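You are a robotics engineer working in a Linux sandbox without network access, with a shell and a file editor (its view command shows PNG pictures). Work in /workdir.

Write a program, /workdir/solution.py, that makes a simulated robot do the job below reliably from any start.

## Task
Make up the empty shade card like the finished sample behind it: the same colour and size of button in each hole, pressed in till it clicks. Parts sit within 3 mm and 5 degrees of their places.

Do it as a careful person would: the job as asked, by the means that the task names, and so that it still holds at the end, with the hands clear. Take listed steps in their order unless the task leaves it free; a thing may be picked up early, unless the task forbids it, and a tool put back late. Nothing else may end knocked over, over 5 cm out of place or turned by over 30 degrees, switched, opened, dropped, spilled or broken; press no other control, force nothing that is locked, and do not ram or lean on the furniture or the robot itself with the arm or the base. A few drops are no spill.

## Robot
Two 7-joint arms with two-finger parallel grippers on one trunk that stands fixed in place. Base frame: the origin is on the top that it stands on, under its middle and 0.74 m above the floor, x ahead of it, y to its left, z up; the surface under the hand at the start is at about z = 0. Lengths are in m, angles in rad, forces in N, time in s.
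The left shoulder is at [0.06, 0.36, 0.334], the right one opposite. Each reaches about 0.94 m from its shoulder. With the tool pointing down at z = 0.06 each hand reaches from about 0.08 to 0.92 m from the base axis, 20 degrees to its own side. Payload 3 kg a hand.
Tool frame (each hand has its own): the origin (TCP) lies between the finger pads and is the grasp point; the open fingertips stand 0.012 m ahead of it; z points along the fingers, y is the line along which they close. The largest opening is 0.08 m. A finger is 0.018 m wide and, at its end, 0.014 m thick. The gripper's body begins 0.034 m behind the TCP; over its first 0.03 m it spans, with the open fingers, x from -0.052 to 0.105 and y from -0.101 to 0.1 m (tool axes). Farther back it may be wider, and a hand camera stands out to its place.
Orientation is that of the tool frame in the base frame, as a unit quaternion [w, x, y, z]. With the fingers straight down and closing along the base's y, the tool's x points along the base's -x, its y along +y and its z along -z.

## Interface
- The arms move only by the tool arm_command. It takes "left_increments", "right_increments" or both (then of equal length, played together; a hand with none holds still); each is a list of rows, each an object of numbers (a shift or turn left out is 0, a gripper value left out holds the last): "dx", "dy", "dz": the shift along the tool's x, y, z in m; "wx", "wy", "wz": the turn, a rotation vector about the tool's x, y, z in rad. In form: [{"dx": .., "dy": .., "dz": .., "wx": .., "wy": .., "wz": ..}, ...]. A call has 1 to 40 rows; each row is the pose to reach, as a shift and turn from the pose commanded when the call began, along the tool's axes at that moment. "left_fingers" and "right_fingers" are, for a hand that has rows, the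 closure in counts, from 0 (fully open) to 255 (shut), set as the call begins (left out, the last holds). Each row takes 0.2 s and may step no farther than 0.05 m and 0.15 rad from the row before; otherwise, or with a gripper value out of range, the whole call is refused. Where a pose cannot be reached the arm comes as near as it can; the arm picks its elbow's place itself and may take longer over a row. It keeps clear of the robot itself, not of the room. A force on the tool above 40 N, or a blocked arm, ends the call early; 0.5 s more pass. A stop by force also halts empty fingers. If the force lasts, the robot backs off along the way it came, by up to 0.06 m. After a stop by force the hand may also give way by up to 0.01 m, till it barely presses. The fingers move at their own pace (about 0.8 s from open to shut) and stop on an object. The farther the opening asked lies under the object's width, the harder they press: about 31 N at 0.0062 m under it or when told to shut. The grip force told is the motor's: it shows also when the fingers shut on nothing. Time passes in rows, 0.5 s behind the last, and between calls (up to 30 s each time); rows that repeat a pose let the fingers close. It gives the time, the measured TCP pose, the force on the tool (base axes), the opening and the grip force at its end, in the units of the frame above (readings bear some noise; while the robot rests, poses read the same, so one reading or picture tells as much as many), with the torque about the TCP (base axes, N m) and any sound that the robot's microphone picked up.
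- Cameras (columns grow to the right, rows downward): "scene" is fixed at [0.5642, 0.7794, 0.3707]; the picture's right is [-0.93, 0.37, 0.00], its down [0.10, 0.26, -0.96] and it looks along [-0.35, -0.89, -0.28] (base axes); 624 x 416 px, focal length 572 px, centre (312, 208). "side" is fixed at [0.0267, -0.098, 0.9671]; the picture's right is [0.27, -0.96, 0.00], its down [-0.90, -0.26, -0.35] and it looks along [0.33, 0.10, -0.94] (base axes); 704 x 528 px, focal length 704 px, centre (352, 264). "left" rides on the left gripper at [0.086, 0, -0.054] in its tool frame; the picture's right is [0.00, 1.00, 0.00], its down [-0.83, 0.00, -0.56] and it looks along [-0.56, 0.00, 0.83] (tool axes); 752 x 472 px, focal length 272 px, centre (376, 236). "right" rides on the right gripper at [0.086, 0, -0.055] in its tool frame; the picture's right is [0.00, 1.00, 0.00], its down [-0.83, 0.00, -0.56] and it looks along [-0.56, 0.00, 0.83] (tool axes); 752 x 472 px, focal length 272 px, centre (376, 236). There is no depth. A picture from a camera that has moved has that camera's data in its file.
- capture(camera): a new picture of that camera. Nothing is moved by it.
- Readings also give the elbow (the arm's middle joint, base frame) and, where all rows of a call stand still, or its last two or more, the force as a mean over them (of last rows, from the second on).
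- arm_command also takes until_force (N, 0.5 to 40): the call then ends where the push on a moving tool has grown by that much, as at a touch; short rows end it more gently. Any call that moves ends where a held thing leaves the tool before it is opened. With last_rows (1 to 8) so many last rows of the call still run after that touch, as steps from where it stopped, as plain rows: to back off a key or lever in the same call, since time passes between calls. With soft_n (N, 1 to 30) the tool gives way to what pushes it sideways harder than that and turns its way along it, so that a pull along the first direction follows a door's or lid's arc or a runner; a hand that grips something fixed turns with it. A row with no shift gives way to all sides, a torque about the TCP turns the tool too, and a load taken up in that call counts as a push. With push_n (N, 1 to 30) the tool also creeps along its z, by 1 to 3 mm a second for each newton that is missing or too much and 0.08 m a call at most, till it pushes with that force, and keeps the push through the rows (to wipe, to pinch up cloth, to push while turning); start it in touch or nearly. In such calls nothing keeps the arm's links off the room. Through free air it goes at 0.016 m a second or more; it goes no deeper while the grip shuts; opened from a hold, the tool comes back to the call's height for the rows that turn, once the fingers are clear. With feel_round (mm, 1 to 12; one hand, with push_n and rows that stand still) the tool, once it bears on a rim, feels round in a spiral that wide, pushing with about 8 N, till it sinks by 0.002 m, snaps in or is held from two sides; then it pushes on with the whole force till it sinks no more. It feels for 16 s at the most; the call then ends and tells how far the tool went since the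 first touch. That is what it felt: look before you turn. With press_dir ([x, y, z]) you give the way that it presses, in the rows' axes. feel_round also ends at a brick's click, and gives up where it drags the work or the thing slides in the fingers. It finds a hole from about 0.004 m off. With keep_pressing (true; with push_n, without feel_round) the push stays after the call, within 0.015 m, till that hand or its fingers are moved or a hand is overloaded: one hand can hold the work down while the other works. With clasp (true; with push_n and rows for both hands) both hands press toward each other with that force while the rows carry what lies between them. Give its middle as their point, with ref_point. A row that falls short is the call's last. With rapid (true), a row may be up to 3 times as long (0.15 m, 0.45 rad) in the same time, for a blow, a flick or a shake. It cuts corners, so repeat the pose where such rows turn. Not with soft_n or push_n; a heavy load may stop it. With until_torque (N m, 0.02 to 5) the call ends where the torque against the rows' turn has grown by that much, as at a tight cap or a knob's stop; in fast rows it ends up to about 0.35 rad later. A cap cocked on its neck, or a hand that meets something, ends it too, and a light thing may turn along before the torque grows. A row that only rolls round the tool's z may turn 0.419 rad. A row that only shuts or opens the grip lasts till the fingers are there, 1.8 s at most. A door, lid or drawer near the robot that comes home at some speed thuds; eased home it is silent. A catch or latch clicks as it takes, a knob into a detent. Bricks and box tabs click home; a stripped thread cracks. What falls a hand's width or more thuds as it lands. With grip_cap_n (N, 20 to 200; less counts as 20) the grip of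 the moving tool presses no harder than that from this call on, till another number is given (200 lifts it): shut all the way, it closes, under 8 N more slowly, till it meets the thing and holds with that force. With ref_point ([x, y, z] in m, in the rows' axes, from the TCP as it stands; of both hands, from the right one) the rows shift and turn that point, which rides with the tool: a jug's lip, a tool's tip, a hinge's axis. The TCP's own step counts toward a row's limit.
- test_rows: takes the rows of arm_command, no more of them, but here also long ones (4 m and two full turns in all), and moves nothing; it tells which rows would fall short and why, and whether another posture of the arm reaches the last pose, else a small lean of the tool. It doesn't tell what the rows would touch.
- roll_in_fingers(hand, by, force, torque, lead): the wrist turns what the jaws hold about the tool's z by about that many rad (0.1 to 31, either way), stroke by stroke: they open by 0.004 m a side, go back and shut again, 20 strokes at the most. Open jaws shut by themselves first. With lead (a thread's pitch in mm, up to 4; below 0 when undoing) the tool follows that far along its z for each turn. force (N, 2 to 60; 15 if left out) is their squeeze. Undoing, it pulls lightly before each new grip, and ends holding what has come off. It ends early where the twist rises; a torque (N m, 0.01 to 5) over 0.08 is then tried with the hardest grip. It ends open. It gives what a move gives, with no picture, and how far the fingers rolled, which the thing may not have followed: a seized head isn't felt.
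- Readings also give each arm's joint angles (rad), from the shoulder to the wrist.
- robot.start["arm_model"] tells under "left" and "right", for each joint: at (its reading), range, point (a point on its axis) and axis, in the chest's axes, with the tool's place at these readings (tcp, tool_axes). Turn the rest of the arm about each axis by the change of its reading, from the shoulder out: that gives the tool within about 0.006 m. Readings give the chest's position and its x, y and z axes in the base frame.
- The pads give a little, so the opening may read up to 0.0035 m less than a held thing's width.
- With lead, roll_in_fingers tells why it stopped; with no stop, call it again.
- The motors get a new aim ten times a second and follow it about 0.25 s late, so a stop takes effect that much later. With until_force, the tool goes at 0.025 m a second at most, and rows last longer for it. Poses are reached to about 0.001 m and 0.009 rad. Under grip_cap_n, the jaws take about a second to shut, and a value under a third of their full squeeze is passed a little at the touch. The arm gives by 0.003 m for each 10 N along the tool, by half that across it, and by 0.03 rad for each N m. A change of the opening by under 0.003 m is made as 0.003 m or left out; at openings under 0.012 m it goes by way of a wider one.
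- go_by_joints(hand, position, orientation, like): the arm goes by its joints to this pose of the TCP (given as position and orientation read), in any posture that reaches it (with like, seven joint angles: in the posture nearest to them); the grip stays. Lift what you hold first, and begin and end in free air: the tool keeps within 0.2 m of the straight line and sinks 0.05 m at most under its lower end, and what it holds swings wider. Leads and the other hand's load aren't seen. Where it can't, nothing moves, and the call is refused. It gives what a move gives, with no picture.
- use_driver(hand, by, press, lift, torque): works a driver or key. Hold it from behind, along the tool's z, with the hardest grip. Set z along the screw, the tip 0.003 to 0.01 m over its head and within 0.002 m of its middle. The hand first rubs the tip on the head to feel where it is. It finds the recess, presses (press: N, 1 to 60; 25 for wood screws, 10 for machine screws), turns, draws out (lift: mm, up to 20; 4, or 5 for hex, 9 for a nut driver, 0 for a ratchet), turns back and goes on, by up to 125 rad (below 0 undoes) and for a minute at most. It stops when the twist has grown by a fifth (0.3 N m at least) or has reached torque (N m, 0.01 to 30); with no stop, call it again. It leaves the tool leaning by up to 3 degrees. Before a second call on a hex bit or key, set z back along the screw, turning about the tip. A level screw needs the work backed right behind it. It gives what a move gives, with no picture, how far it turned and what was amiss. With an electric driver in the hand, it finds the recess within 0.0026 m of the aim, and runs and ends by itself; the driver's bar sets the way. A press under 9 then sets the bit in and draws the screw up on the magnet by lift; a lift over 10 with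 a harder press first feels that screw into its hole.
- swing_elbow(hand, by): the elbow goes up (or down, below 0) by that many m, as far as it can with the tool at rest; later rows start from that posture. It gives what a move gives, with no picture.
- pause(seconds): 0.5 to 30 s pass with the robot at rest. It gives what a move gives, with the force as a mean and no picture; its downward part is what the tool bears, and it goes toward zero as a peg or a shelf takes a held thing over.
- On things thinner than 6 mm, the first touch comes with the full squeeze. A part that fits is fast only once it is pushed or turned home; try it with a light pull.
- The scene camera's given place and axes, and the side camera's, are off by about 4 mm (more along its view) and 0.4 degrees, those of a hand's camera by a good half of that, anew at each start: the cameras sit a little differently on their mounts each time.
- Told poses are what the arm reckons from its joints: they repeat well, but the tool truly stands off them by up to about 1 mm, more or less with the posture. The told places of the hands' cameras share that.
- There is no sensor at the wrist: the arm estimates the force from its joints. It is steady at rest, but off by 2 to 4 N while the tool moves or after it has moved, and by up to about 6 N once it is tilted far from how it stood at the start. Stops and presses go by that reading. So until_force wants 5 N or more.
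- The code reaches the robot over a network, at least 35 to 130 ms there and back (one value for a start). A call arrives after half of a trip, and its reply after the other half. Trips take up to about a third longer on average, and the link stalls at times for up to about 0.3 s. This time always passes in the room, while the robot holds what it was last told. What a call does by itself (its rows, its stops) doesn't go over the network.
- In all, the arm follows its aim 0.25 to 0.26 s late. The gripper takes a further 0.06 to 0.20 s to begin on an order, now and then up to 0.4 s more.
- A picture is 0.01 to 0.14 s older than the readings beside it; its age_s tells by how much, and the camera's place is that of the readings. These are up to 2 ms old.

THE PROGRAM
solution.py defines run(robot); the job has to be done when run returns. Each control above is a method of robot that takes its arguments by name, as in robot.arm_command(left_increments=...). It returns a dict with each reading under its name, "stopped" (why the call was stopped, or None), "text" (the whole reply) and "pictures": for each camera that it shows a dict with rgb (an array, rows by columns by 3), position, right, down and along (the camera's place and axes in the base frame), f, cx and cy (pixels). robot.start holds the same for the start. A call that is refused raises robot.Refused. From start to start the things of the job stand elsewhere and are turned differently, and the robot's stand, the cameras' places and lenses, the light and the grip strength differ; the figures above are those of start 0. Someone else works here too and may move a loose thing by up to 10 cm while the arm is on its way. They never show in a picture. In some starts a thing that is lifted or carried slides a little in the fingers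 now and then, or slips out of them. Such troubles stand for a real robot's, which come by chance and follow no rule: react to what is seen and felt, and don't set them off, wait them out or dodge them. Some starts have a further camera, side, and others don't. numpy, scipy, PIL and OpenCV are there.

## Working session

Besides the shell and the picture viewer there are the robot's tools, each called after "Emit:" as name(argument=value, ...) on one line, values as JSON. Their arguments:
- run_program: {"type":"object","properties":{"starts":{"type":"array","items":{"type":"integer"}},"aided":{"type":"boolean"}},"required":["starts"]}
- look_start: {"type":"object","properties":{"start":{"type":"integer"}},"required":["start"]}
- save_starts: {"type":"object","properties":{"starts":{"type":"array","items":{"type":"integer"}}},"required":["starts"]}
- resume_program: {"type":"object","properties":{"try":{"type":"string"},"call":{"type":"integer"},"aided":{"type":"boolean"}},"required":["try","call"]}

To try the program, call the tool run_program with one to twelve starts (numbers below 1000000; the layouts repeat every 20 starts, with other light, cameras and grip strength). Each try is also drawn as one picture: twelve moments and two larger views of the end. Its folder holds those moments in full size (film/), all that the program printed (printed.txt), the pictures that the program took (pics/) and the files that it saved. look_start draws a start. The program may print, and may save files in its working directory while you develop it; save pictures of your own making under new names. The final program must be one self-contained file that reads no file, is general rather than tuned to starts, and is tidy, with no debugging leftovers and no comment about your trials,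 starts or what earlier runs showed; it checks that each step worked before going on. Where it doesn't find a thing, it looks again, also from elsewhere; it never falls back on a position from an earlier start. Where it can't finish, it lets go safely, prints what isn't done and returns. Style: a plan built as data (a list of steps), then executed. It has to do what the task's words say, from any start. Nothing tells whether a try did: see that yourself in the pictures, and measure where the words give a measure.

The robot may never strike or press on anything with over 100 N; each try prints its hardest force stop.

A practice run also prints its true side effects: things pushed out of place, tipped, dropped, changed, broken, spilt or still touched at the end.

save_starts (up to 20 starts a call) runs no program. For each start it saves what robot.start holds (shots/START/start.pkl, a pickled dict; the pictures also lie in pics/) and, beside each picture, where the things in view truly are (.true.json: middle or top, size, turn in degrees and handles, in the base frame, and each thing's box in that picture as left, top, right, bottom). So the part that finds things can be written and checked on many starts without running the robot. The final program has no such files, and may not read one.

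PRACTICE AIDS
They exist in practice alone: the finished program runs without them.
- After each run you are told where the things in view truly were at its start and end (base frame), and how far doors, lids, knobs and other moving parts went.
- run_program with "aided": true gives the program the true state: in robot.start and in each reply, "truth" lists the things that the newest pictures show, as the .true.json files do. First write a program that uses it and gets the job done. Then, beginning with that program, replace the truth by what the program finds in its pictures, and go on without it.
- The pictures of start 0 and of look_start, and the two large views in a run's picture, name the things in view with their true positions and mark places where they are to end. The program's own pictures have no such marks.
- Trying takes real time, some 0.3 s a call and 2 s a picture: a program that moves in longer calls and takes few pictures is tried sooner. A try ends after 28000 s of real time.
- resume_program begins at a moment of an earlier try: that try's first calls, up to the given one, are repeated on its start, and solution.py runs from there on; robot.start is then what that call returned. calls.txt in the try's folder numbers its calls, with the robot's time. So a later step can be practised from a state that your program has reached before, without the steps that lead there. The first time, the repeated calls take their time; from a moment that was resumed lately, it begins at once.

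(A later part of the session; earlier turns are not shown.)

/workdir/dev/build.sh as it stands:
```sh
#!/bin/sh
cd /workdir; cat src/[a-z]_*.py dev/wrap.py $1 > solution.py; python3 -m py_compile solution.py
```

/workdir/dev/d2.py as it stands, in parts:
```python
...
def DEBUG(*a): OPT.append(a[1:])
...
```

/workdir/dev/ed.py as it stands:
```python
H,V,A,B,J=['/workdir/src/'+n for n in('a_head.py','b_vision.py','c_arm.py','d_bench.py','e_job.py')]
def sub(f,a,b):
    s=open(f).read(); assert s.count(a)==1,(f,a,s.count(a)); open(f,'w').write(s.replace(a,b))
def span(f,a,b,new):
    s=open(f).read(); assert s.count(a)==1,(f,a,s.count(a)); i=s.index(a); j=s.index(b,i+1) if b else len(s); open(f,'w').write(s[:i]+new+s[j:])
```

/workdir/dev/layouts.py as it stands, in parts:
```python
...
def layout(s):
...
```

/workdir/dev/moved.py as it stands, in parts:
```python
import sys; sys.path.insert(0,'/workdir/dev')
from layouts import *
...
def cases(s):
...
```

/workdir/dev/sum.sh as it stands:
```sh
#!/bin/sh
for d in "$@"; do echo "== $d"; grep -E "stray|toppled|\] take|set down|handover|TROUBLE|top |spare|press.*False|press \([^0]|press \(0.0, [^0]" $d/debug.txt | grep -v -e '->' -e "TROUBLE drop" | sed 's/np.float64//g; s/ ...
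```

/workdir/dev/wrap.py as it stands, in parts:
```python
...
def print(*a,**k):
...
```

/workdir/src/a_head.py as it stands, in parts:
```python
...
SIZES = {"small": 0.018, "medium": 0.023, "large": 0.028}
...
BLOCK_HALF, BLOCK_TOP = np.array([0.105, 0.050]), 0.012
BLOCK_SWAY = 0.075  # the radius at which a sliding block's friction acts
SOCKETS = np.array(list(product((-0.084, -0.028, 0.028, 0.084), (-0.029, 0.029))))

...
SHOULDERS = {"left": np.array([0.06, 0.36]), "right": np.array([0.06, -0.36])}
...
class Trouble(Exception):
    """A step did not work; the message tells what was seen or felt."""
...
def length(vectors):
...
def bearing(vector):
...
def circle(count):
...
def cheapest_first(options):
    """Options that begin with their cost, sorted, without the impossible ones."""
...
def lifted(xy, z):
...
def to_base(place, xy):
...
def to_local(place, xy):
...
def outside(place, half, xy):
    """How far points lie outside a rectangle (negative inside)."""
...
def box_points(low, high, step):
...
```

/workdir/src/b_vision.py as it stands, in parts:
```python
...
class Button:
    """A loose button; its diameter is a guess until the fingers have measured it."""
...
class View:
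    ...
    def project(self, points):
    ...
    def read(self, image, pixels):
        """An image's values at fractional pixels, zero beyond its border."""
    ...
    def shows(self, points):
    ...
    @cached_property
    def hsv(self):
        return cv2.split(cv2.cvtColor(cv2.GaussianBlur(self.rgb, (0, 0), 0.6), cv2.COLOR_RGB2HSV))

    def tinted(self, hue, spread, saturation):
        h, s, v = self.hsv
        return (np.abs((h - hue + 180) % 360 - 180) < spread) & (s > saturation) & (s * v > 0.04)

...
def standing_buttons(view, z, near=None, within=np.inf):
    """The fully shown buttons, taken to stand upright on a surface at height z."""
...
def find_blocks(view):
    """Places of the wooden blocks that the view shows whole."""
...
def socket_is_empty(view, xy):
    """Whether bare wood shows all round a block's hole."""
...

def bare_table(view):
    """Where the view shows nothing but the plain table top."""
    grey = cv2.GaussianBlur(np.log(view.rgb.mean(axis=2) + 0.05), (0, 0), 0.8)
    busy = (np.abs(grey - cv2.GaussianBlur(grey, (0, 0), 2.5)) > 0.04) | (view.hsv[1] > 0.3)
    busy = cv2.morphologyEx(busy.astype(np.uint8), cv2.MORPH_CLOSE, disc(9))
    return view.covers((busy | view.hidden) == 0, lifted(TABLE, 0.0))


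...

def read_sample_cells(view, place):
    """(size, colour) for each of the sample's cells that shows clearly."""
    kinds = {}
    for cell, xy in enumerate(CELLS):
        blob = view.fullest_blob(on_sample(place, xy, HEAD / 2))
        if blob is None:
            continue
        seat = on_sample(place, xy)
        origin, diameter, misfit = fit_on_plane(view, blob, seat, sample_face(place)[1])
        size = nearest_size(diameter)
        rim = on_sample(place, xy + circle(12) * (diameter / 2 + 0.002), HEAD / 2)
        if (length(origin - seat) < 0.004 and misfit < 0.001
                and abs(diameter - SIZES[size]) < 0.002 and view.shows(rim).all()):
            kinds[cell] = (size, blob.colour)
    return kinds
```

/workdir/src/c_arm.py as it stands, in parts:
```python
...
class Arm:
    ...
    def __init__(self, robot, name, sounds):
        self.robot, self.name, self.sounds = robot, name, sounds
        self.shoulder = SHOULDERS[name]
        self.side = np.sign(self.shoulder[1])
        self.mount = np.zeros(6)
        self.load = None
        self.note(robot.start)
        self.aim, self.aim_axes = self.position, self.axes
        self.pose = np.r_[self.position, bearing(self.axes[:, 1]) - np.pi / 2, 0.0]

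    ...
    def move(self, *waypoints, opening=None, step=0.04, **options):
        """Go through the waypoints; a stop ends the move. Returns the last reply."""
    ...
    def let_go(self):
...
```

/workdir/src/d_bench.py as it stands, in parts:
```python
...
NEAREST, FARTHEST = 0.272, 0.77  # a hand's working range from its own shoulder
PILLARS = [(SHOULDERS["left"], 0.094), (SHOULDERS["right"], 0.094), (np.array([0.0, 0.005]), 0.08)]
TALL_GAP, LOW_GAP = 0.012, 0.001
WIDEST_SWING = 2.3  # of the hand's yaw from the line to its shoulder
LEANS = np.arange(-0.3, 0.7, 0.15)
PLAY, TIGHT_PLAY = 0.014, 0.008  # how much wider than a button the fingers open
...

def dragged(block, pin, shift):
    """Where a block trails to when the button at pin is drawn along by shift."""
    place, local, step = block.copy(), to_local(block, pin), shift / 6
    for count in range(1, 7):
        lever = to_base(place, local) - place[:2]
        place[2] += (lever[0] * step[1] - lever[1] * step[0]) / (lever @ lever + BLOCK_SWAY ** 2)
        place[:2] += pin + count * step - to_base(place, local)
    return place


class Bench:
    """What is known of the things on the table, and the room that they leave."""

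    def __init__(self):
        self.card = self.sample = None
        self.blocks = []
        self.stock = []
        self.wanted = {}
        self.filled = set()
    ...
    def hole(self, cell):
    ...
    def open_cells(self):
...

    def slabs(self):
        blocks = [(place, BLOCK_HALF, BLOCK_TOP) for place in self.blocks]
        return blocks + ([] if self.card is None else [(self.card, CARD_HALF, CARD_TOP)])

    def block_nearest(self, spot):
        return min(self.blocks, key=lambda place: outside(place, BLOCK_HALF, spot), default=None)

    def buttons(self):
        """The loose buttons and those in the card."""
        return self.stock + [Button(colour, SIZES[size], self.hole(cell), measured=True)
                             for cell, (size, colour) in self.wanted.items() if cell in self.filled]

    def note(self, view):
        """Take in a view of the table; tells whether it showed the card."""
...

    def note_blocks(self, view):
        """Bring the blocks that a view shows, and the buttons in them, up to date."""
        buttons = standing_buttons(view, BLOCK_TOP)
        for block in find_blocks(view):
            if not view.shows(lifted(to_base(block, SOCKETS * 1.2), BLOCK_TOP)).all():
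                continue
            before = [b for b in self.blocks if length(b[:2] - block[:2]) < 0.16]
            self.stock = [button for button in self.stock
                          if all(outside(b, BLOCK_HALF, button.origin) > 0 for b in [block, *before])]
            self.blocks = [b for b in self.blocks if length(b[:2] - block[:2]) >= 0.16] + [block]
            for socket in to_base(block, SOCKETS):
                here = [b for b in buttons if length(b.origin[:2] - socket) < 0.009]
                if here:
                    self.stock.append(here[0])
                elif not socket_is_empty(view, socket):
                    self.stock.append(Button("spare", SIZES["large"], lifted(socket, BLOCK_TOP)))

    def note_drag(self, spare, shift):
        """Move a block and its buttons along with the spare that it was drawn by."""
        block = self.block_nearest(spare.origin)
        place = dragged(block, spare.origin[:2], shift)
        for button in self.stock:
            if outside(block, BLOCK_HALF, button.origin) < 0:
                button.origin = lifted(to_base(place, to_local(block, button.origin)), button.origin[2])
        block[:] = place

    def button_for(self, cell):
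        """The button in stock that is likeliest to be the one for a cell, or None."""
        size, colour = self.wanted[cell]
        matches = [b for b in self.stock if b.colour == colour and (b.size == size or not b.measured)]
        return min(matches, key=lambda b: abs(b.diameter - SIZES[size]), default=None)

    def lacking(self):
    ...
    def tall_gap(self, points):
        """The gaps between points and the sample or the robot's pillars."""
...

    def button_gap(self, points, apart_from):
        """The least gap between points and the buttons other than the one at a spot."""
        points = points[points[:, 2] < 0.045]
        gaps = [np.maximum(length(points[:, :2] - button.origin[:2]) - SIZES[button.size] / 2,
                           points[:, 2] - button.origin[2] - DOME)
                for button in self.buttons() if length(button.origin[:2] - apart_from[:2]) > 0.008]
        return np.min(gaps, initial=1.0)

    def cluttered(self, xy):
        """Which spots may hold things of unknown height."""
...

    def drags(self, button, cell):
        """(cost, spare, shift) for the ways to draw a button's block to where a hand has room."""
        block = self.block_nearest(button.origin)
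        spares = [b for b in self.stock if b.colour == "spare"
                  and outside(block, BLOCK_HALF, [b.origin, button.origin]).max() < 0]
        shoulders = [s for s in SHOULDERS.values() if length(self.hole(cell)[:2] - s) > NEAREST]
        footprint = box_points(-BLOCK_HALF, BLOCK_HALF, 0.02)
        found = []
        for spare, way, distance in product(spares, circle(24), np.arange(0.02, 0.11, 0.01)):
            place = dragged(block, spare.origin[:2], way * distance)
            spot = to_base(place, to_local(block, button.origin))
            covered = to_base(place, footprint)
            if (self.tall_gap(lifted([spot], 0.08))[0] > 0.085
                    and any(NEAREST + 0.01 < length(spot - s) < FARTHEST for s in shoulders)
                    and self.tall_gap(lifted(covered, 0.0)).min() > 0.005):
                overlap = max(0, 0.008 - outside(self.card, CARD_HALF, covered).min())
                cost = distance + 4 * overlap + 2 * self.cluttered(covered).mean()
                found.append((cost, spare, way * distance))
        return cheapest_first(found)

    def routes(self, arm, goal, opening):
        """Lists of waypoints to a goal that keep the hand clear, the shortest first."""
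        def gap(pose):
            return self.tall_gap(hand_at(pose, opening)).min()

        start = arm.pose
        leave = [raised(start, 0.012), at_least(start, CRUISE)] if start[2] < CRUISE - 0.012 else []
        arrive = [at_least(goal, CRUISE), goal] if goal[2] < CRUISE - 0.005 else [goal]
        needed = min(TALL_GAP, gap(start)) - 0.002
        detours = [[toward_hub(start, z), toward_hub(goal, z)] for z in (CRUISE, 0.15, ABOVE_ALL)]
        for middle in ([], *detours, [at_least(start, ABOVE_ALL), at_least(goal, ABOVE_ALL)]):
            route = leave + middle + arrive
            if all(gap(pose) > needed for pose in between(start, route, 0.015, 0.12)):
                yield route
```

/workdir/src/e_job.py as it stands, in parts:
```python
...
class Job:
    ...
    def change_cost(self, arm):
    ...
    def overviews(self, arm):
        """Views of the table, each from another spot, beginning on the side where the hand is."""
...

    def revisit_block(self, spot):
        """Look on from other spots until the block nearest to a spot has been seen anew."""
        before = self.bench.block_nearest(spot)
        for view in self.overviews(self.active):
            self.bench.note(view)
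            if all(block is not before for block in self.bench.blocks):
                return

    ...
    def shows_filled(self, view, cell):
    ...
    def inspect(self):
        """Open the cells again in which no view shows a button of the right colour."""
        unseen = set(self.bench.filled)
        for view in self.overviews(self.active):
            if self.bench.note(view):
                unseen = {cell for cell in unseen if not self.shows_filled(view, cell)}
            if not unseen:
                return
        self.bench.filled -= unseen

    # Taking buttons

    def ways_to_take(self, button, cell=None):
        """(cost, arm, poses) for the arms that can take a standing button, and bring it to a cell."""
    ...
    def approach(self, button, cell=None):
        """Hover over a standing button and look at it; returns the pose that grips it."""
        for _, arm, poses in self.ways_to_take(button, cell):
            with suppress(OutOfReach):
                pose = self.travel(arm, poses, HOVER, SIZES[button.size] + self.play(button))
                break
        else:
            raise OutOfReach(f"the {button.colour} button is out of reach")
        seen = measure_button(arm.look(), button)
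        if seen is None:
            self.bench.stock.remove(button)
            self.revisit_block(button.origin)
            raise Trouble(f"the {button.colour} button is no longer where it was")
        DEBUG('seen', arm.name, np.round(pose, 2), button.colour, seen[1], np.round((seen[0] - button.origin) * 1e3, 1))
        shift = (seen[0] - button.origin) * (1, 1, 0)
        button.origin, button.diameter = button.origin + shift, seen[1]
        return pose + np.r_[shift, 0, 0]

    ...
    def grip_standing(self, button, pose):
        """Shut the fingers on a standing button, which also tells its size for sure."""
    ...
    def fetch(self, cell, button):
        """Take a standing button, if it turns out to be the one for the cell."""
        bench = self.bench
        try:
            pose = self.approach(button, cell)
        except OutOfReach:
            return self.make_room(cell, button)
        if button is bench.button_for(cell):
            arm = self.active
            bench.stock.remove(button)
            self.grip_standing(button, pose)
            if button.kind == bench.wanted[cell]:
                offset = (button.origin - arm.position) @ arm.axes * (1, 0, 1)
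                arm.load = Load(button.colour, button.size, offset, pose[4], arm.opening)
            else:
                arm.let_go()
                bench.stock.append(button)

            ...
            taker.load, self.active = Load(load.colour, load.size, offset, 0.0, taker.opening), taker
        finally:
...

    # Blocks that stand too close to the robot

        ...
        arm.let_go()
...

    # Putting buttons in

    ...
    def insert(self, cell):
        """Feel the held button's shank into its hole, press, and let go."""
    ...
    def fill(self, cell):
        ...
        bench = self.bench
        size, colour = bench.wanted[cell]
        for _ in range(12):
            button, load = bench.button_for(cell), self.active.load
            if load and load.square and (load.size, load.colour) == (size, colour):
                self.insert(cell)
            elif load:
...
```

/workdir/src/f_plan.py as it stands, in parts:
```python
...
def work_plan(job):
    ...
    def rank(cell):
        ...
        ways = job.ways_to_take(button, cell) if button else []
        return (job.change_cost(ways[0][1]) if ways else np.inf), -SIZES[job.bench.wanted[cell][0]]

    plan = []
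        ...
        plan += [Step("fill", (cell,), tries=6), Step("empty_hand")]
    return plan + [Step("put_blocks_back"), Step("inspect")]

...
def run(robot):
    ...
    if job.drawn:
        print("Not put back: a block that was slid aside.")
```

View /tmp/a.png

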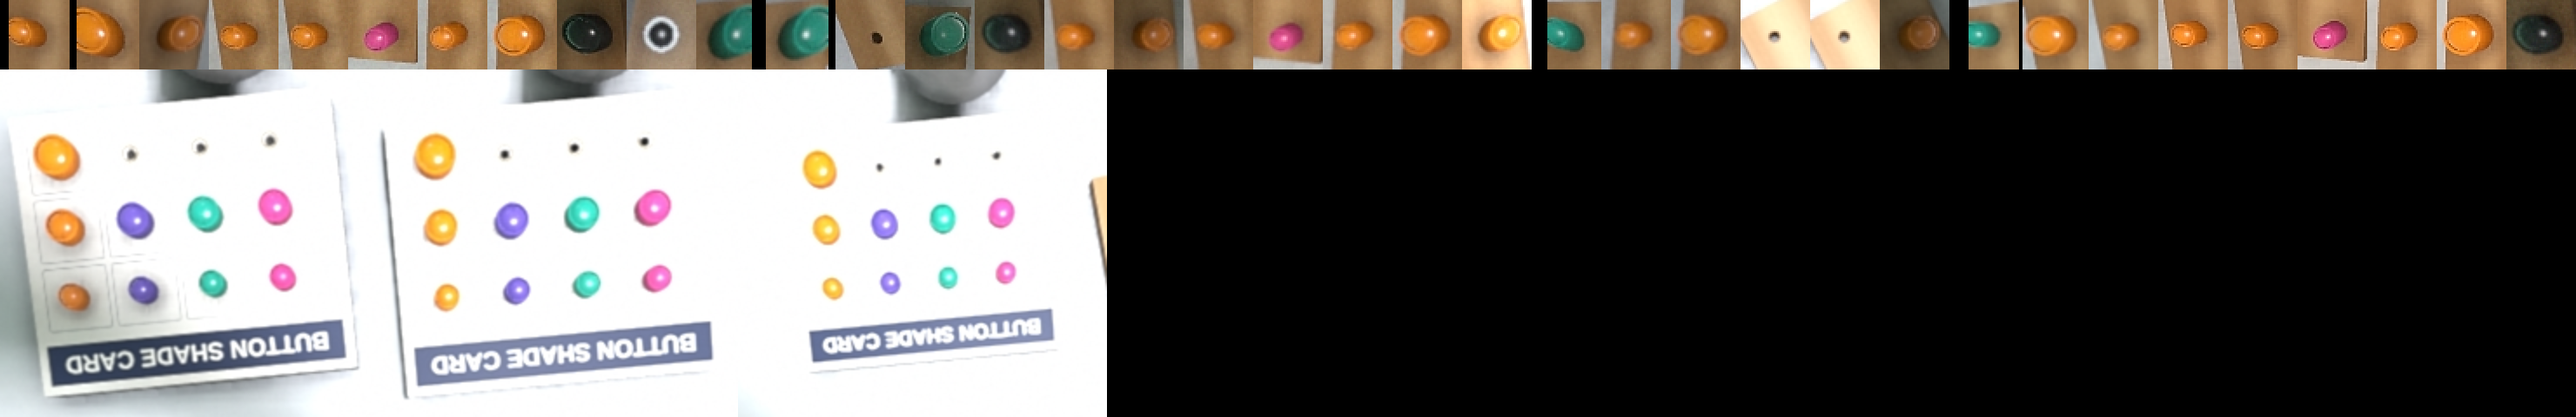

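```bash
cd /workdir && cat > /tmp/e1.py <<'EOF'
import sys; sys.path.insert(0,'/workdir/dev')
from ed import *
P='/workdir/src/f_plan.py'
sub(H,'BLOCK_SWAY = 0.075  # the radius at which a sliding block\'s friction acts\n','')
# vision
sub(V,'''    def hsv(self):
        return cv2.split(cv2.cvtColor(cv2.GaussianBlur(self.rgb, (0, 0), 0.6), cv2.COLOR_RGB2HSV))
''','''    def hsv(self):
        """Hue, saturation and value; where the red is overexposed, yellow counts as orange."""
        h, s, v = cv2.split(cv2.cvtColor(cv2.GaussianBlur(self.rgb, (0, 0), 0.6), cv2.COLOR_RGB2HSV))
        h[(np.asarray(self.picture["rgb"])[..., 0] > 245) & (h > 33) & (h < 58)] = 33
        return h, s, v
''')
sub(V,'''def bare_table(view):''','''def socket_is_dark(view, xy):
    """Whether a dark button stands in a block's hole."""
    head, wood = (np.median(view.read(view.hsv[2], view.project(lifted(xy + circle(16) * radius, BLOCK_TOP))))
                  for radius in (0.007, 0.019))
    return head < 0.65 * wood


def bare_table(view):''')
# bench
span(B,'def dragged(block','class Bench','''def dragged(slab, half, pin, shift):
    """Where a block or card trails to when the button at pin is drawn along by shift."""
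    place, local, step = slab.copy(), to_local(slab, pin), shift / 6
    friction_radius = 0.645 * length(half)
    for count in range(1, 7):
        lever = to_base(place, local) - place[:2]
        place[2] += (lever[0] * step[1] - lever[1] * step[0]) / (lever @ lever + friction_radius ** 2)
        place[:2] += pin[:2] + count * step - to_base(place, local)
    return place


''')
sub(B,'TALL_GAP, LOW_GAP = 0.012, 0.001\n','TALL_GAP, LOW_GAP = 0.012, 0.001\nELBOW_ROOM = 0.075  # how far from tall things a hand can work freely\n')
span(B,'    def block_nearest','    def buttons','''    def slab_nearest(self, spot):
        return min(self.slabs(), key=lambda slab: outside(*slab[:2], spot))

''')
sub(B,'''    def slabs(self):
''','''    def slabs(self):
        """(place, half sides, height) of the blocks and the card."""
''')
span(B,'    def note_blocks','    def button_for','''    def note_blocks(self, view):
        """Bring the blocks that a view shows, and the buttons in them, up to date."""
        def among(buttons, socket):
            return [button for button in buttons if length(button.origin[:2] - socket) < 0.009][:1]

        seen, known = standing_buttons(view, BLOCK_TOP), self.stock
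        for block in find_blocks(view):
            if not view.shows(lifted(to_base(block, SOCKETS * 1.2), BLOCK_TOP)).all():
                continue
            before = [b for b in self.blocks if length(b[:2] - block[:2]) < 0.16]
            self.stock = [button for button in self.stock
                          if all(outside(b, BLOCK_HALF, button.origin) > 0 for b in [block, *before])]
            self.blocks = [b for b in self.blocks if length(b[:2] - block[:2]) >= 0.16] + [block]
            for socket in to_base(block, SOCKETS):
                unclear = Button("unclear", SIZES["large"], lifted(socket, BLOCK_TOP))
                if among(seen, socket):
                    self.stock += among(seen, socket)
                elif socket_is_dark(view, socket):
                    self.stock.append(replace(unclear, colour="spare"))
                elif not socket_is_empty(view, socket):
                    self.stock += among(known, socket) or [unclear]

    def note_drag(self, pin, shift):
        """Move a block or the card, with its buttons, after the button at pin."""
        slab, half, _ = self.slab_nearest(pin)
        place = dragged(slab, half, pin, shift)
        for button in self.stock:
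            if outside(slab, half, button.origin) < 0:
                button.origin = lifted(to_base(place, to_local(slab, button.origin)), button.origin[2])
        slab[:] = place

''')
sub(B,'''    def button_gap(self''','''    def cramping(self, spots):
        """By how much the worst of some spots lacks elbow room; negative where all have it."""
        return ELBOW_ROOM - self.tall_gap(lifted(np.asarray(spots)[:, :2], 0.08)).min()

    def button_gap(self''')
span(B,'    def drags(self','    def routes','''    def drags(self, spots, shoulders):
        """(cost, handle, shift) for the ways to draw a block or the card till there is room at spots on it.

        A handle is a spare button or one that has been pressed home.
        """
        slab, half, _ = self.slab_nearest(spots[0])
        footprint = box_points(-half, half, 0.02)

        def roomy(place):
            there = to_base(place, to_local(slab, spots))
            reach = length(there[:, None] - shoulders)
            return self.cramping(there) < -0.01 and ((reach > NEAREST + 0.01) & (reach < FARTHEST)).any(1).all()

        def cost(pin, shift):
            place = dragged(slab, half, pin, shift)
            covered = to_base(place, footprint)
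            if not roomy(place) or self.tall_gap(lifted(covered, 0.0)).min() < 0.005:
                return np.inf
            overlap = sum(max(0, 0.008 - outside(other, sides, covered).min())
                          for other, sides, _ in self.slabs() if other is not slab)
            return (length(shift) + 4 * overlap + 2 * self.cluttered(covered).mean()
                    + max(0, self.cramping([pin, pin + shift]) + 0.02))

        handles = [button for button in self.buttons() if outside(slab, half, button.origin) < 0
                   and (button.colour == "spare" or button not in self.stock)]
        if roomy(slab) or outside(slab, half, spots).max() > 0:
            return []
        shifts = [way * distance for way, distance in product(circle(24), np.arange(0.02, 0.11, 0.01))]
        return cheapest_first(min(((cost(handle.origin[:2], shift), handle, shift) for shift in shifts),
                                  key=lambda option: option[0]) for handle in handles)

''')
# job
span(J,'    def revisit_block','    def read_sample','''    def revisit(self, spot):
        """Look on from other spots until the block or card nearest to a spot has been seen anew."""
        before = self.bench.slab_nearest(spot)[0]
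        for view in self.overviews(self.active):
            self.bench.note(view)
            if all(place is not before for place, _, _ in self.bench.slabs()):
                return

''')
sub(J,'''            self.bench.stock.remove(button)
            self.revisit_block(button.origin)
''','''            self.bench.stock = [other for other in self.bench.stock if other is not button]
            self.revisit(button.origin)
''')
sub(J,'''            return self.make_room(cell, button)
''','''            shoulders = [s for s in SHOULDERS.values() if length(bench.hole(cell)[:2] - s) > NEAREST]
            if self.make_room([button.origin], shoulders):
                return
            raise
''')
span(J,'    # Blocks that stand too close','    # Putting buttons in','''    # Blocks or a card that lie too close to the robot or the sample

    def draw(self, handle, shift):
        """Slide a block or the card by a button in it; returns where that came to, and how far it went."""
        pose = self.approach(handle)
        self.grip_standing(handle, pose)
        arm, start, pin = self.active, self.active.position, handle.origin
        arm.move(pose + np.r_[shift, 0.001, 0, 0], step=0.005, until_force=12)
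        arm.let_go()
        moved = (arm.position - start)[:2]
        DEBUG('drag', handle.kind, np.round(pin, 3), np.round(shift, 3), np.round(moved, 3))
        self.bench.note_drag(pin, moved)
        return pin + lifted(moved, 0.0), moved

    def make_room(self, spots, shoulders):
        """Slide what some spots are on to where a hand has room; tells whether there was a way to."""
        for _, handle, shift in self.bench.drags(spots, shoulders):
            try:
                self.drawn.append(self.draw(handle, shift))
            except OutOfReach:
                continue
            self.revisit(self.drawn[-1][0])
            return True
        return False

    def put_things_back(self):
        while self.drawn:
            spot, shift = self.drawn[-1]
            handles = [button for button in self.bench.buttons() if length(button.origin - spot) < 0.015]
            if not handles:
                self.revisit(spot)
                raise Trouble("what was slid aside is no longer where it was left")
            spot, moved = self.draw(handles[0], -shift)
            self.drawn[-1] = (spot, shift + moved)
            if length(shift + moved) > 0.008:
                raise Trouble("what was slid aside did not go all the way back")
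            self.drawn.pop()

''')
sub(J,'''        size, colour = bench.wanted[cell]
        for _ in range(12):
''','''        size, colour = bench.wanted[cell]
        if bench.cramping([bench.hole(cell)]) > 0 and not self.active.load:
            self.make_room([bench.hole(other) for other in bench.open_cells()], list(SHOULDERS.values()))
        for _ in range(12):
''')
sub(J,'''        unseen = set(self.bench.filled)
        for view in self.overviews(self.active):
            if self.bench.note(view):
                unseen = {cell for cell in unseen if not self.shows_filled(view, cell)}
            if not unseen:
                return
        self.bench.filled -= unseen
''','''        unseen = set(self.bench.filled)
        for view in self.overviews(self.active):
            if self.bench.note(view):
                unseen = {cell for cell in unseen if not self.shows_filled(view, cell)}
            if not unseen:
                return
        if unseen == self.bench.filled:
            raise Trouble("the card is not in sight")
        self.bench.filled -= unseen
''')
sub(P,'''        return (job.change_cost(ways[0][1]) if ways else np.inf), -SIZES[job.bench.wanted[cell][0]]
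''','''        easy = ways and job.bench.cramping([job.bench.hole(cell)]) <= 0
        return (job.change_cost(ways[0][1]) if easy else np.inf), -SIZES[job.bench.wanted[cell][0]]
''')
sub(P,'put_blocks_back','put_things_back')
sub(P,'Not put back: a block that was slid aside.','Not put back: a block or card that was slid aside.')
EOF
python3 /tmp/e1.py && grep -n "revisit_block\|block_nearest\|BLOCK_SWAY" src/*.py; sh dev/build.sh
cat > dev/moved2.py <<'EOF'
import sys,time; sys.path.insert(0,'/workdir/dev')
from moved import *
def two(s):
    out=[]
    for job,k,d in cases(s):
        b=job.bench
        op=[c for c in range(12) if b.cramping([b.hole(c)])>0]
        if not op: continue
        b.filled=set(range(12))-set(op); t=time.time()
        dr=b.drags([b.hole(c) for c in op],list(SHOULDERS.values()))
        out.append((s,k*30,op,len(dr),round(time.time()-t,1),[(round(float(c),3),h.kind,np.round(sh,3).tolist(),len(job.ways_to_take(h))) for c,h,sh in dr[:1]]))
        b.filled=set()
    job=layout(s); b=job.bench
    for cell,kind in b.wanted.items():
        bt=[x for x in b.stock if x.kind==kind][0]
        if not job.ways_to_take(bt,cell):
            dr=b.drags([bt.origin],[q for q in SHOULDERS.values() if length(b.hole(cell)[:2]-q)>NEAREST])
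            out.append((s,'block',kind,[(round(float(c),3),np.round(sh,3).tolist()) for c,h,sh in dr]))
    return out
if __name__=='__main__':
    with Pool(2) as p:
        for o in p.map(two,range(20)):
            for x in o: print(*x)
EOF
time python3 dev/moved2.py
```

```text
0 150 [9, 10] 10 0.8 [(0.02, ('small', 'purple'), [0.02, 0.0], 4)]
0 180 [8, 9, 10] 9 0.6 [(0.03, ('small', 'teal'), [0.03, 0.0], 4)]
1 180 [8, 9, 10] 8 0.6 [(0.05, ('small', 'teal'), [0.05, 0.0], 4)]
2 120 [7, 11] 10 1.2 [(0.02, ('small', 'pink'), [0.017, -0.01], 4)]
2 150 [3, 6, 7, 10, 11] 7 0.5 [(0.07, ('medium', 'pink'), [0.07, 0.0], 4)]
2 180 [7, 10, 11] 9 0.8 [(0.07, ('small', 'pink'), [0.07, 0.0], 4)]
2 210 [7, 10, 11] 9 0.8 [(0.06, ('small', 'pink'), [0.058, -0.016], 4)]
5 180 [4, 8, 9, 10] 6 0.5 [(0.06, ('small', 'teal'), [0.058, -0.016], 4)]
5 210 [8] 11 1.2 [(0.02, ('small', 'pink'), [0.019, 0.005], 4)]
6 150 [9, 10] 10 1.1 [(0.02, ('small', 'teal'), [0.02, 0.0], 4)]
6 180 [8, 9, 10] 9 0.7 [(0.03, ('small', 'teal'), [0.03, 0.0], 4)]
6 block ('small', 'teal') [(0.05, [0.048, 0.013]), (0.05, [0.05, 0.0])]
7 150 [8, 9] 10 0.8 [(0.02, ('small', 'teal'), [0.02, 0.0], 4)]
7 180 [8, 9] 10 1.1 [(0.04, ('small', 'pink'), [0.04, 0.0], 4)]
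7 block ('small', 'teal') [(0.06, [0.06, 0.0]), (0.07, [0.07, 0.0])]
8 150 [11] 11 1.0 [(0.02, ('small', 'teal'), [0.02, 0.0], 4)]
8 180 [9, 10, 11] 9 0.7 [(0.02, ('small', 'purple'), [0.02, 0.0], 4)]
9 0 [8] 11 1.2 [(0.02, ('small', 'pink'), [-0.017, 0.01], 4)]
9 180 [1, 2] 10 1.1 [(0.02, ('medium', 'teal'), [0.02, 0.0], 4)]
9 330 [8, 9, 10] 9 0.8 [(0.03, ('small', 'pink'), [-0.03, 0.0], 4)]
11 150 [9, 10, 11] 9 0.8 [(0.04, ('small', 'teal'), [0.04, 0.0], 4)]
11 180 [8, 9, 10] 9 0.8 [(0.04, ('small', 'teal'), [0.04, 0.0], 4)]
12 180 [8] 11 1.0 [(0.02, ('small', 'pink'), [0.02, 0.0], 4)]
13 150 [8, 9] 10 0.9 [(0.02, ('small', 'teal'), [0.02, 0.0], 4)]
13 180 [8, 9] 10 0.8 [(0.04, ('small', 'pink'), [0.04, 0.0], 4)]
14 150 [8, 9] 10 0.8 [(0.02, ('small', 'teal'), [0.02, 0.0], 4)]
14 180 [4, 5, 8, 9, 10] 5 0.4 [(0.07, ('small', 'teal'), [0.07, 0.0], 4)]
14 210 [8, 9] 10 0.7 [(0.05, ('small', 'teal'), [0.048, -0.013], 4)]
15 180 [8, 9] 10 1.0 [(0.03, ('small', 'teal'), [0.03, 0.0], 4)]
16 60 [7, 11] 10 1.1 [(0.03, ('small', 'purple'), [-0.029, -0.008], 4)]
17 150 [9, 10, 11] 9 0.9 [(0.03, ('small', 'teal'), [0.03, 0.0], 4)]
17 180 [8, 9, 10] 9 0.8 [(0.04, ('small', 'teal'), [0.04, 0.0], 4)]
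17 210 [8] 11 1.6 [(0.02, ('small', 'pink'), [0.02, 0.0], 4)]
18 block ('small', 'teal') [(0.05, [0.048, 0.013]), (0.06, [0.052, 0.03])]
19 0 [8, 9, 10] 9 0.6 [(0.04, ('small', 'pink'), [-0.039, 0.01], 4)]
19 30 [8, 9] 10 0.8 [(0.04, ('small', 'pink'), [-0.039, -0.01], 4)]
real	0m49.977s
user	1m36.490s
sys	0m0.210s
```

Emit:
run_program(starts=[114,127])

```text
start 114: the program ran to its end; ended at 248 s after 217 calls; force stops 0; side effects: none; picture: runs/020_start114/film.png
truly, at the start (base frame, m): empty shade card middle [0.266, -0.036, 0.007], turned -83.0 degrees; large teal button middle [0.119, 0.187, 0.014], turned 106.0 degrees; medium orange button middle [0.173, 0.203, 0.014], turned 106.0 degrees; large purple button middle [0.227, 0.218, 0.014], turned 106.0 degrees; small purple button middle [0.28, 0.234, 0.014], turned 106.0 degrees; medium pink button middle [0.136, 0.131, 0.014], turned 106.0 degrees; large pink button middle [0.243, 0.163, 0.014], turned 106.0 degrees; medium purple button middle [0.297, 0.179, 0.014], turned 106.0 degrees; medium teal button middle [0.282, -0.242, 0.014], turned 82.0 degrees; small pink button middle [0.448, -0.265, 0.014], turned 82.0 degrees; small teal button middle [0.274, -0.299, 0.014], turned 82.0 degrees; large orange button middle [0.329, -0.307, 0.014], turned 82.0 degrees; small orange button middle [0.385, -0.315, 0.014], turned 82.0 degrees; finished sample card middle [0.529, -0.046, 0.091], turned -100.0 degrees; small black button middle [0.393, -0.257, 0.014], turned 82.0 degrees; orange button pot middle [0.405, -0.39, 0.021], turned -90.0 degrees
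truly, at the end (base frame, m): empty shade card middle [0.266, -0.036, 0.007], turned -83.0 degrees; large teal button middle [0.2, -0.026, 0.016], turned 132.0 degrees; medium orange button middle [0.258, -0.115, 0.016], turned 43.0 degrees; large purple button middle [0.206, -0.073, 0.016], turned 69.0 degrees; small purple button middle [0.299, -0.062, 0.016], turned 86.0 degrees; medium pink button middle [0.241, 0.028, 0.016], turned 82.0 degrees; large pink button middle [0.194, 0.022, 0.016], turned 80.0 degrees; medium purple button middle [0.252, -0.067, 0.016], turned 79.0 degrees; medium teal button middle [0.246, -0.02, 0.016], turned 88.0 degrees; small pink button middle [0.287, 0.034, 0.016], turned 86.0 degrees; small teal button middle [0.293, -0.014, 0.016], turned 138.0 degrees; large orange button middle [0.212, -0.121, 0.016], turned 86.0 degrees; small orange button middle [0.305, -0.109, 0.016], turned 83.0 degrees
All twelve buttons clicked home.

start 127: the program ran to its end; ended at 275 s after 242 calls; force stops 0; side effects: none; picture: runs/020_start127/film.png
truly, at the start (base frame, m): empty shade card middle [0.297, -0.054, 0.007], turned -85.0 degrees; large teal button middle [0.327, 0.212, 0.014], turned 76.0 degrees; medium orange button middle [0.381, 0.198, 0.014], turned 76.0 degrees; large purple button middle [0.436, 0.184, 0.014], turned 76.0 degrees; small purple button middle [0.49, 0.17, 0.014], turned 76.0 degrees; medium pink button middle [0.313, 0.156, 0.014], turned 76.0 degrees; large pink button middle [0.421, 0.128, 0.014], turned 76.0 degrees; medium purple button middle [0.475, 0.114, 0.014], turned 76.0 degrees; medium teal button middle [0.168, -0.234, 0.014], turned 90.0 degrees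; small pink button middle [0.336, -0.234, 0.014], turned 90.0 degrees; small teal button middle [0.167, -0.292, 0.014], turned 90.0 degrees; large orange button middle [0.223, -0.292, 0.014], turned 90.0 degrees; small orange button middle [0.279, -0.292, 0.014], turned 90.0 degrees; orange button pot middle [0.455, -0.39, 0.021], turned -90.0 degrees; teal button pot middle [0.37, -0.39, 0.021], turned -90.0 degrees; finished sample card middle [0.553, -0.086, 0.091], turned -90.0 degrees
truly, at the end (base frame, m): empty shade card middle [0.293, -0.053, 0.007], turned -86.0 degrees; large teal button middle [0.228, -0.04, 0.016], turned 38.0 degrees; medium orange button middle [0.282, -0.132, 0.016], turned 54.0 degrees; large purple button middle [0.231, -0.088, 0.016], turned 32.0 degrees; small purple button middle [0.325, -0.081, 0.016], turned 58.0 degrees; medium pink button middle [0.271, 0.011, 0.016], turned 65.0 degrees; large pink button middle [0.224, 0.008, 0.016], turned 52.0 degrees; medium purple button middle [0.278, -0.085, 0.016], turned 77.0 degrees; medium teal button middle [0.274, -0.037, 0.016], turned -140.0 degrees; small pink button middle [0.318, 0.015, 0.016], turned 101.0 degrees; small teal button middle [0.321, -0.033, 0.016], turned 175.0 degrees; large orange button middle [0.235, -0.136, 0.016], turned 172.0 degrees; small orange button middle [0.329, -0.129, 0.016], turned 101.0 degrees
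All twelve buttons clicked home.
```

```bash
cd /workdir && sed -n 18,26p runs/019_start114/calls.txt | cut -c1-160; sh dev/sum.sh runs/020*; grep drag runs/020*/debug.txt
```

```text
18 17.2 s arm_command
19 17.2 s capture
20 17.3 s test_rows
21 19.6 s arm_command
22 19.6 s capture
23 20.0 s test_rows
24 23.1 s arm_command
25 23.2 s capture
26 23.8 s test_rows
== runs/020_start114
[205] press (0.0, 0.0) [ 0.  -0.4  6.7] False
[207] press (-1.5, 0.0) [-1.5 -1.7  1. ] True
== runs/020_start127
[73] press (0.0, 0.0) [-0.  -0.5  4.1] False
[75] press (-1.5, 0.0) [-0.4  1.5 -0.1] True
[145] press (0.0, 0.0) [0.6 0.  4.5] False
[147] press (-1.5, 0.0) [-1.6  1.7  0.5] True
[204] seen left [ 0.28 -0.23  0.02 -1.07  0.  ] spare 0.018 [ 0.9  1.2 -0. ]
[209] drag ('small', 'spare') [ 0.28  -0.233  0.012] [0.043 0.025] [0.044 0.026]
[229] seen left [ 0.32 -0.21  0.02 -1.14  0.  ] spare 0.018 [ 2.6  2.9 -0. ]
[234] drag ('small', 'spare') [ 0.325 -0.208  0.012] [-0.044 -0.026] [-0.045 -0.025]
runs/020_start127/debug.txt:[209] drag ('small', 'spare') [ 0.28  -0.233  0.012] [0.043 0.025] [0.044 0.026]
runs/020_start127/debug.txt:[234] drag ('small', 'spare') [ 0.325 -0.208  0.012] [-0.044 -0.026] [-0.045 -0.025]
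```

Emit:
resume_program(try="019_start114", call=21)

```text
start 114: the program ran to its end; ended at 43 s after 25 calls; force stops 0; side effects: none; picture: runs/021_start114/film.png
truly, at the start (base frame, m): empty shade card middle [0.266, -0.036, 0.007], turned -83.0 degrees; large teal button middle [0.119, 0.187, 0.014], turned 106.0 degrees; medium orange button middle [0.173, 0.203, 0.014], turned 106.0 degrees; large purple button middle [0.227, 0.218, 0.014], turned 106.0 degrees; small purple button middle [0.28, 0.234, 0.014], turned 106.0 degrees; medium pink button middle [0.136, 0.131, 0.014], turned 106.0 degrees; large pink button middle [0.243, 0.163, 0.014], turned 106.0 degrees; medium purple button middle [0.297, 0.179, 0.014], turned 106.0 degrees; medium teal button middle [0.282, -0.242, 0.014], turned 82.0 degrees; small pink button middle [0.448, -0.265, 0.014], turned 82.0 degrees; small teal button middle [0.274, -0.299, 0.014], turned 82.0 degrees; large orange button middle [0.329, -0.307, 0.014], turned 82.0 degrees; small orange button middle [0.385, -0.315, 0.014], turned 82.0 degrees; finished sample card middle [0.529, -0.046, 0.091], turned -100.0 degrees; small black button middle [0.393, -0.257, 0.014], turned 82.0 degrees; orange button pot middle [0.405, -0.39, 0.021], turned -90.0 degrees
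truly, at the end (base frame, m): empty shade card middle [0.168, -0.026, 0.007], turned -84.0 degrees; large teal button middle [0.119, 0.187, 0.014], turned 106.0 degrees; medium orange button middle [0.173, 0.203, 0.014], turned 106.0 degrees; large purple button middle [0.227, 0.218, 0.014], turned 106.0 degrees; small purple button middle [0.28, 0.234, 0.014], turned 106.0 degrees; medium pink button middle [0.136, 0.131, 0.014], turned 106.0 degrees; large pink button middle [0.243, 0.163, 0.014], turned 106.0 degrees; medium purple button middle [0.297, 0.179, 0.014], turned 106.0 degrees; medium teal button middle [0.282, -0.242, 0.014], turned 82.0 degrees; small pink button middle [0.448, -0.265, 0.014], turned 82.0 degrees; small teal button middle [0.274, -0.299, 0.014], turned 82.0 degrees; large orange button middle [0.329, -0.307, 0.014], turned 82.0 degrees; small orange button middle [0.385, -0.315, 0.014], turned 82.0 degrees
clear_hands: the right hand did not arrive: fell short
clear_hands: the right hand did not arrive: fell short
clear_hands: the right hand did not arrive: fell short
clear_hands: the right hand did not arrive: fell short
Not pressed in: any button
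```

```bash
cd /workdir && python3 - <<'EOF'
import pickle
s,l=pickle.load(open('runs/021_start114/log.pkl','rb'))
print(s['right_position'],s['right_orientation'],s['right_joint angles'] if 'right_joint angles' in s else list(s))
for n,k,r in l[:6]: print(n,[len(v) for v in k.values() if isinstance(v,list)],r['right_position'],r['right_orientation'],r.get('right_joint angles'),r['text'][:260].replace('\n',' | ') if 'short' in r['text'] else '')
print(l[2][2]['text'][-900:])
EOF
grep -B6 -A2 "False" runs/020*/debug.txt | grep -v -e '->' | grep -E "eyelet|load|press" | sed 's/runs.020_//; s/.debug.txt//' | cut -c1-140
```

```text
[0.2581, -0.0298, 0.1] [0.002, 0.728, -0.686, -0.002] [-0.038, 0.103, 1.009, 2.765, -0.253, 0.337, -0.422]
arm_command [1] [0.2583, -0.0301, 0.1] [0.002, 0.727, -0.687, -0.002] [-0.04, 0.101, 1.011, 2.765, -0.25, 0.335, -0.424] 
arm_command [22] [0.3598, -0.2511, 0.3889] [-0.001, 0.759, 0.651, 0.002] [1.25, -1.03, -0.661, 2.573, -0.557, 1.497, -3.649] 
arm_command [13] [0.3773, -0.2901, 0.4421] [0.001, 0.566, 0.824, 0.001] [2.1, -1.724, -0.646, 2.307, -0.963, 2.327, -3.641] t: 26.9 | left_position: [0.42, 0.3808, 0.5601] | left_orientation: [0.0, -0.001, 1.0, 0.0] | left_contact_force: [0.4, -0.4, 0.5] | left_ft_torque: [0.06, 0.23, -0.05] | left_width: 0.08 | left_gripper_force: 0.1 | left_joint angles: [0.129, -0.576, -0.124, 2.033, -0.066, 
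arm_command [9] [0.3764, -0.2902, 0.4438] [0.002, 0.563, 0.826, 0.001] [2.101, -1.721, -0.642, 2.306, -0.958, 2.328, -3.648] t: 27.7 | left_position: [0.4203, 0.3801, 0.5601] | left_orientation: [0.0, 0.0, 1.0, 0.0] | left_contact_force: [0.2, -1.0, -0.4] | left_ft_torque: [0.1, 0.27, -0.1] | left_width: 0.08 | left_gripper_force: 0.0 | left_joint angles: [0.129, -0.574, -0.124, 2.033, -0.066, 1.
arm_command [1] [0.3764, -0.2901, 0.4438] [0.002, 0.563, 0.826, 0.001] [2.101, -1.721, -0.642, 2.306, -0.96, 2.328, -3.646] 
arm_command [9] [0.3766, -0.2896, 0.4456] [-0.002, 0.56, 0.829, -0.002] [2.121, -1.724, -0.639, 2.293, -0.955, 2.342, -3.643] t: 29.2 | left_position: [0.4202, 0.3801, 0.5601] | left_orientation: [0.0, 0.0, 1.0, 0.0] | left_contact_force: [0.1, -1.1, -0.1] | left_ft_torque: [0.1, 0.27, -0.09] | left_width: 0.08 | left_gripper_force: 0.1 | left_joint angles: [0.129, -0.574, -0.124, 2.033, -0.066, 1
ntation: [0.0, -0.001, 1.0, 0.0]
left_contact_force: [0.4, -0.4, 0.5]
left_ft_torque: [0.06, 0.23, -0.05]
left_width: 0.08
left_gripper_force: 0.1
left_joint angles: [0.129, -0.576, -0.124, 2.033, -0.066, 1.679, 0.019]
left_elbow: [-0.0411, 0.383, 0.644]
right_position: [0.3773, -0.2901, 0.4421]
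right_orientation: [0.001, 0.566, 0.824, 0.001]
right_contact_force: [-1.8, -0.3, -1.5]
right_ft_torque: [-0.07, -0.07, -0.1]
right_width: 0.08
right_gripper_force: 0.0
right_joint angles: [2.1, -1.724, -0.646, 2.307, -0.963, 2.327, -3.641]
right_elbow: [0.266, -0.6131, 0.3511]
right hand out of reach, approached as far as the arm can: row 5 (row 5: joint 2, 7 at its end (1 is at the shoulder); short by 0.017 m and 0.14 rad)
right joints allow a turn about the tool's z of: [6.283, 0.0]
chest position: [0.0001, -0.0001, 0.3339]
chest axes: [[1.0, 0.0004, 0.0], [-0.0004, 1.0, 0.0], [0.0, 0.0, 1.0]]
start114-[203] eyelet [ 0.3  -0.06  0.03  0.9   0.  ] [-0.5  0.1]
start114-[203] load 0.26 [0.  1.1 2.1] [ 0.2  0.  12.7] None
start114:[205] press (0.0, 0.0) [ 0.  -0.4  6.7] False
start114-[207] press (-1.5, 0.0) [-1.5 -1.7  1. ] True
start127-[71] eyelet [ 0.24 -0.09  0.03 -1.2   0.  ] [ 0.1 -0.8]
start127-[71] load 0.49 [0.  0.8 0.7] [ 0.1 -0.  12.7] None
start127:[73] press (0.0, 0.0) [-0.  -0.5  4.1] False
start127-[75] press (-1.5, 0.0) [-0.4  1.5 -0.1] True
start127-[143] eyelet [ 0.28 -0.09  0.03 -0.81  0.  ] [-1.3  0.8]
start127-[143] load 0.45 [-0.   1.2  0.1] [ 0.5  0.  12.8] None
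start127:[145] press (0.0, 0.0) [0.6 0.  4.5] False
start127-[147] press (-1.5, 0.0) [-1.6  1.7  0.5] True
```

```bash
cd /workdir && python3 - <<'EOF'
import sys; sys.path.insert(0,'/workdir/dev')
from ed import *
sub(A,'bearing(self.axes[:, 1]) - np.pi / 2, 0.0]','bearing(-self.axes[:, 0]), 0.0]')
EOF
sh dev/build.sh; for d in runs/01[489]_* runs/020*; do printf "%s:%s/%s " ${d##*start} $(grep -c "press (-1.5, 0" $d/debug.txt) $(grep -c "press (1.5, 0" $d/debug.txt); done; echo; cat dev/stats.py
```

```text
100:1/0 101:0/0 102:2/1 103:1/0 104:1/0 105:2/0 106:0/0 107:0/0 108:0/0 109:0/0 202:1/0 212:0/0 217:0/0 219:1/0 90:0/0 110:0/0 111:1/0 113:0/0 114:0/0 115:0/0 116:1/0 203:0/0 205:2/0 114:1/0 127:2/0 
import sys,re,numpy as np
for d in sys.argv[1:]:
    t=open(d+'/debug.txt').read()
    rims=[max(eval(x)) for x in re.findall(r'rims (\[.*?\])',t)]
    load=[float(x) for x in re.findall(r'\] load ([\d.]+)',t)]
    card=re.findall(r'card (\d+) (\d+) (\S+)',t)
    sh=[float(c[2]) for c in card if c[2]!='None']
    cal=re.findall(r'calib \w+ \[(.*?)\] \[.*?\] ([\d.]+)',t)
    a,b=[int(re.search(r'\[(\d+)\] STEP '+s,t)[1]) for s in('read_sample','calibrate')]
    ey=[np.hypot(*map(float,x.split())) for x in re.findall(r'eyelet \[.*?\] \[(.*?)\]',t)]
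    print(d.split('start')[1],'rims %.2f load %.2f hdr %.2f'%(min(rims),min(load),min(sh)),'dis',sum(int(c[1])-int(c[0]) for c in card),'cal',[c[1] for c in cal],'mnt',[(round(np.linalg.norm(np.array(c[0].split(),float)[:3])),round(np.linalg.norm(np.array(c[0].split(),float)[3:]))) for c in cal],'smp',(b-a)//3,'seen',t.count('] seen'),'ey %.1f'%max(ey),'press',t.count('] press'),'top',t.count('] top'),'trb',t.count('TROUBLE'),'40N',t.count('limit at'))
```

Emit:
resume_program(try="019_start114", call=21)

```text
start 114: the program ran to its end; ended at 362 s after 295 calls; force stops 0; side effects: none; picture: runs/022_start114/film.png
truly, at the start (base frame, m): empty shade card middle [0.266, -0.036, 0.007], turned -83.0 degrees; large teal button middle [0.119, 0.187, 0.014], turned 106.0 degrees; medium orange button middle [0.173, 0.203, 0.014], turned 106.0 degrees; large purple button middle [0.227, 0.218, 0.014], turned 106.0 degrees; small purple button middle [0.28, 0.234, 0.014], turned 106.0 degrees; medium pink button middle [0.136, 0.131, 0.014], turned 106.0 degrees; large pink button middle [0.243, 0.163, 0.014], turned 106.0 degrees; medium purple button middle [0.297, 0.179, 0.014], turned 106.0 degrees; medium teal button middle [0.282, -0.242, 0.014], turned 82.0 degrees; small pink button middle [0.448, -0.265, 0.014], turned 82.0 degrees; small teal button middle [0.274, -0.299, 0.014], turned 82.0 degrees; large orange button middle [0.329, -0.307, 0.014], turned 82.0 degrees; small orange button middle [0.385, -0.315, 0.014], turned 82.0 degrees; finished sample card middle [0.529, -0.046, 0.091], turned -100.0 degrees; small black button middle [0.393, -0.257, 0.014], turned 82.0 degrees; orange button pot middle [0.405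, -0.39, 0.021], turned -90.0 degrees
truly, at the end (base frame, m): empty shade card middle [0.165, -0.021, 0.007], turned -84.0 degrees; large teal button middle [0.1, -0.011, 0.016], turned -180.0 degrees; medium orange button middle [0.157, -0.101, 0.016], turned 131.0 degrees; large purple button middle [0.105, -0.058, 0.016], turned 154.0 degrees; small purple button middle [0.199, -0.048, 0.016], turned 69.0 degrees; medium pink button middle [0.141, 0.042, 0.016], turned 75.0 degrees; large pink button middle [0.095, 0.037, 0.016], turned -138.0 degrees; medium purple button middle [0.152, -0.053, 0.016], turned -53.0 degrees; medium teal button middle [0.147, -0.005, 0.016], turned 109.0 degrees; small pink button middle [0.188, 0.047, 0.016], turned 98.0 degrees; small teal button middle [0.193, 0.0, 0.016], turned 110.0 degrees; large orange button middle [0.11, -0.106, 0.016], turned -34.0 degrees; small orange button middle [0.204, -0.096, 0.016], turned 81.0 degrees
fill: the pink button is out of reach
All twelve buttons clicked home.
```

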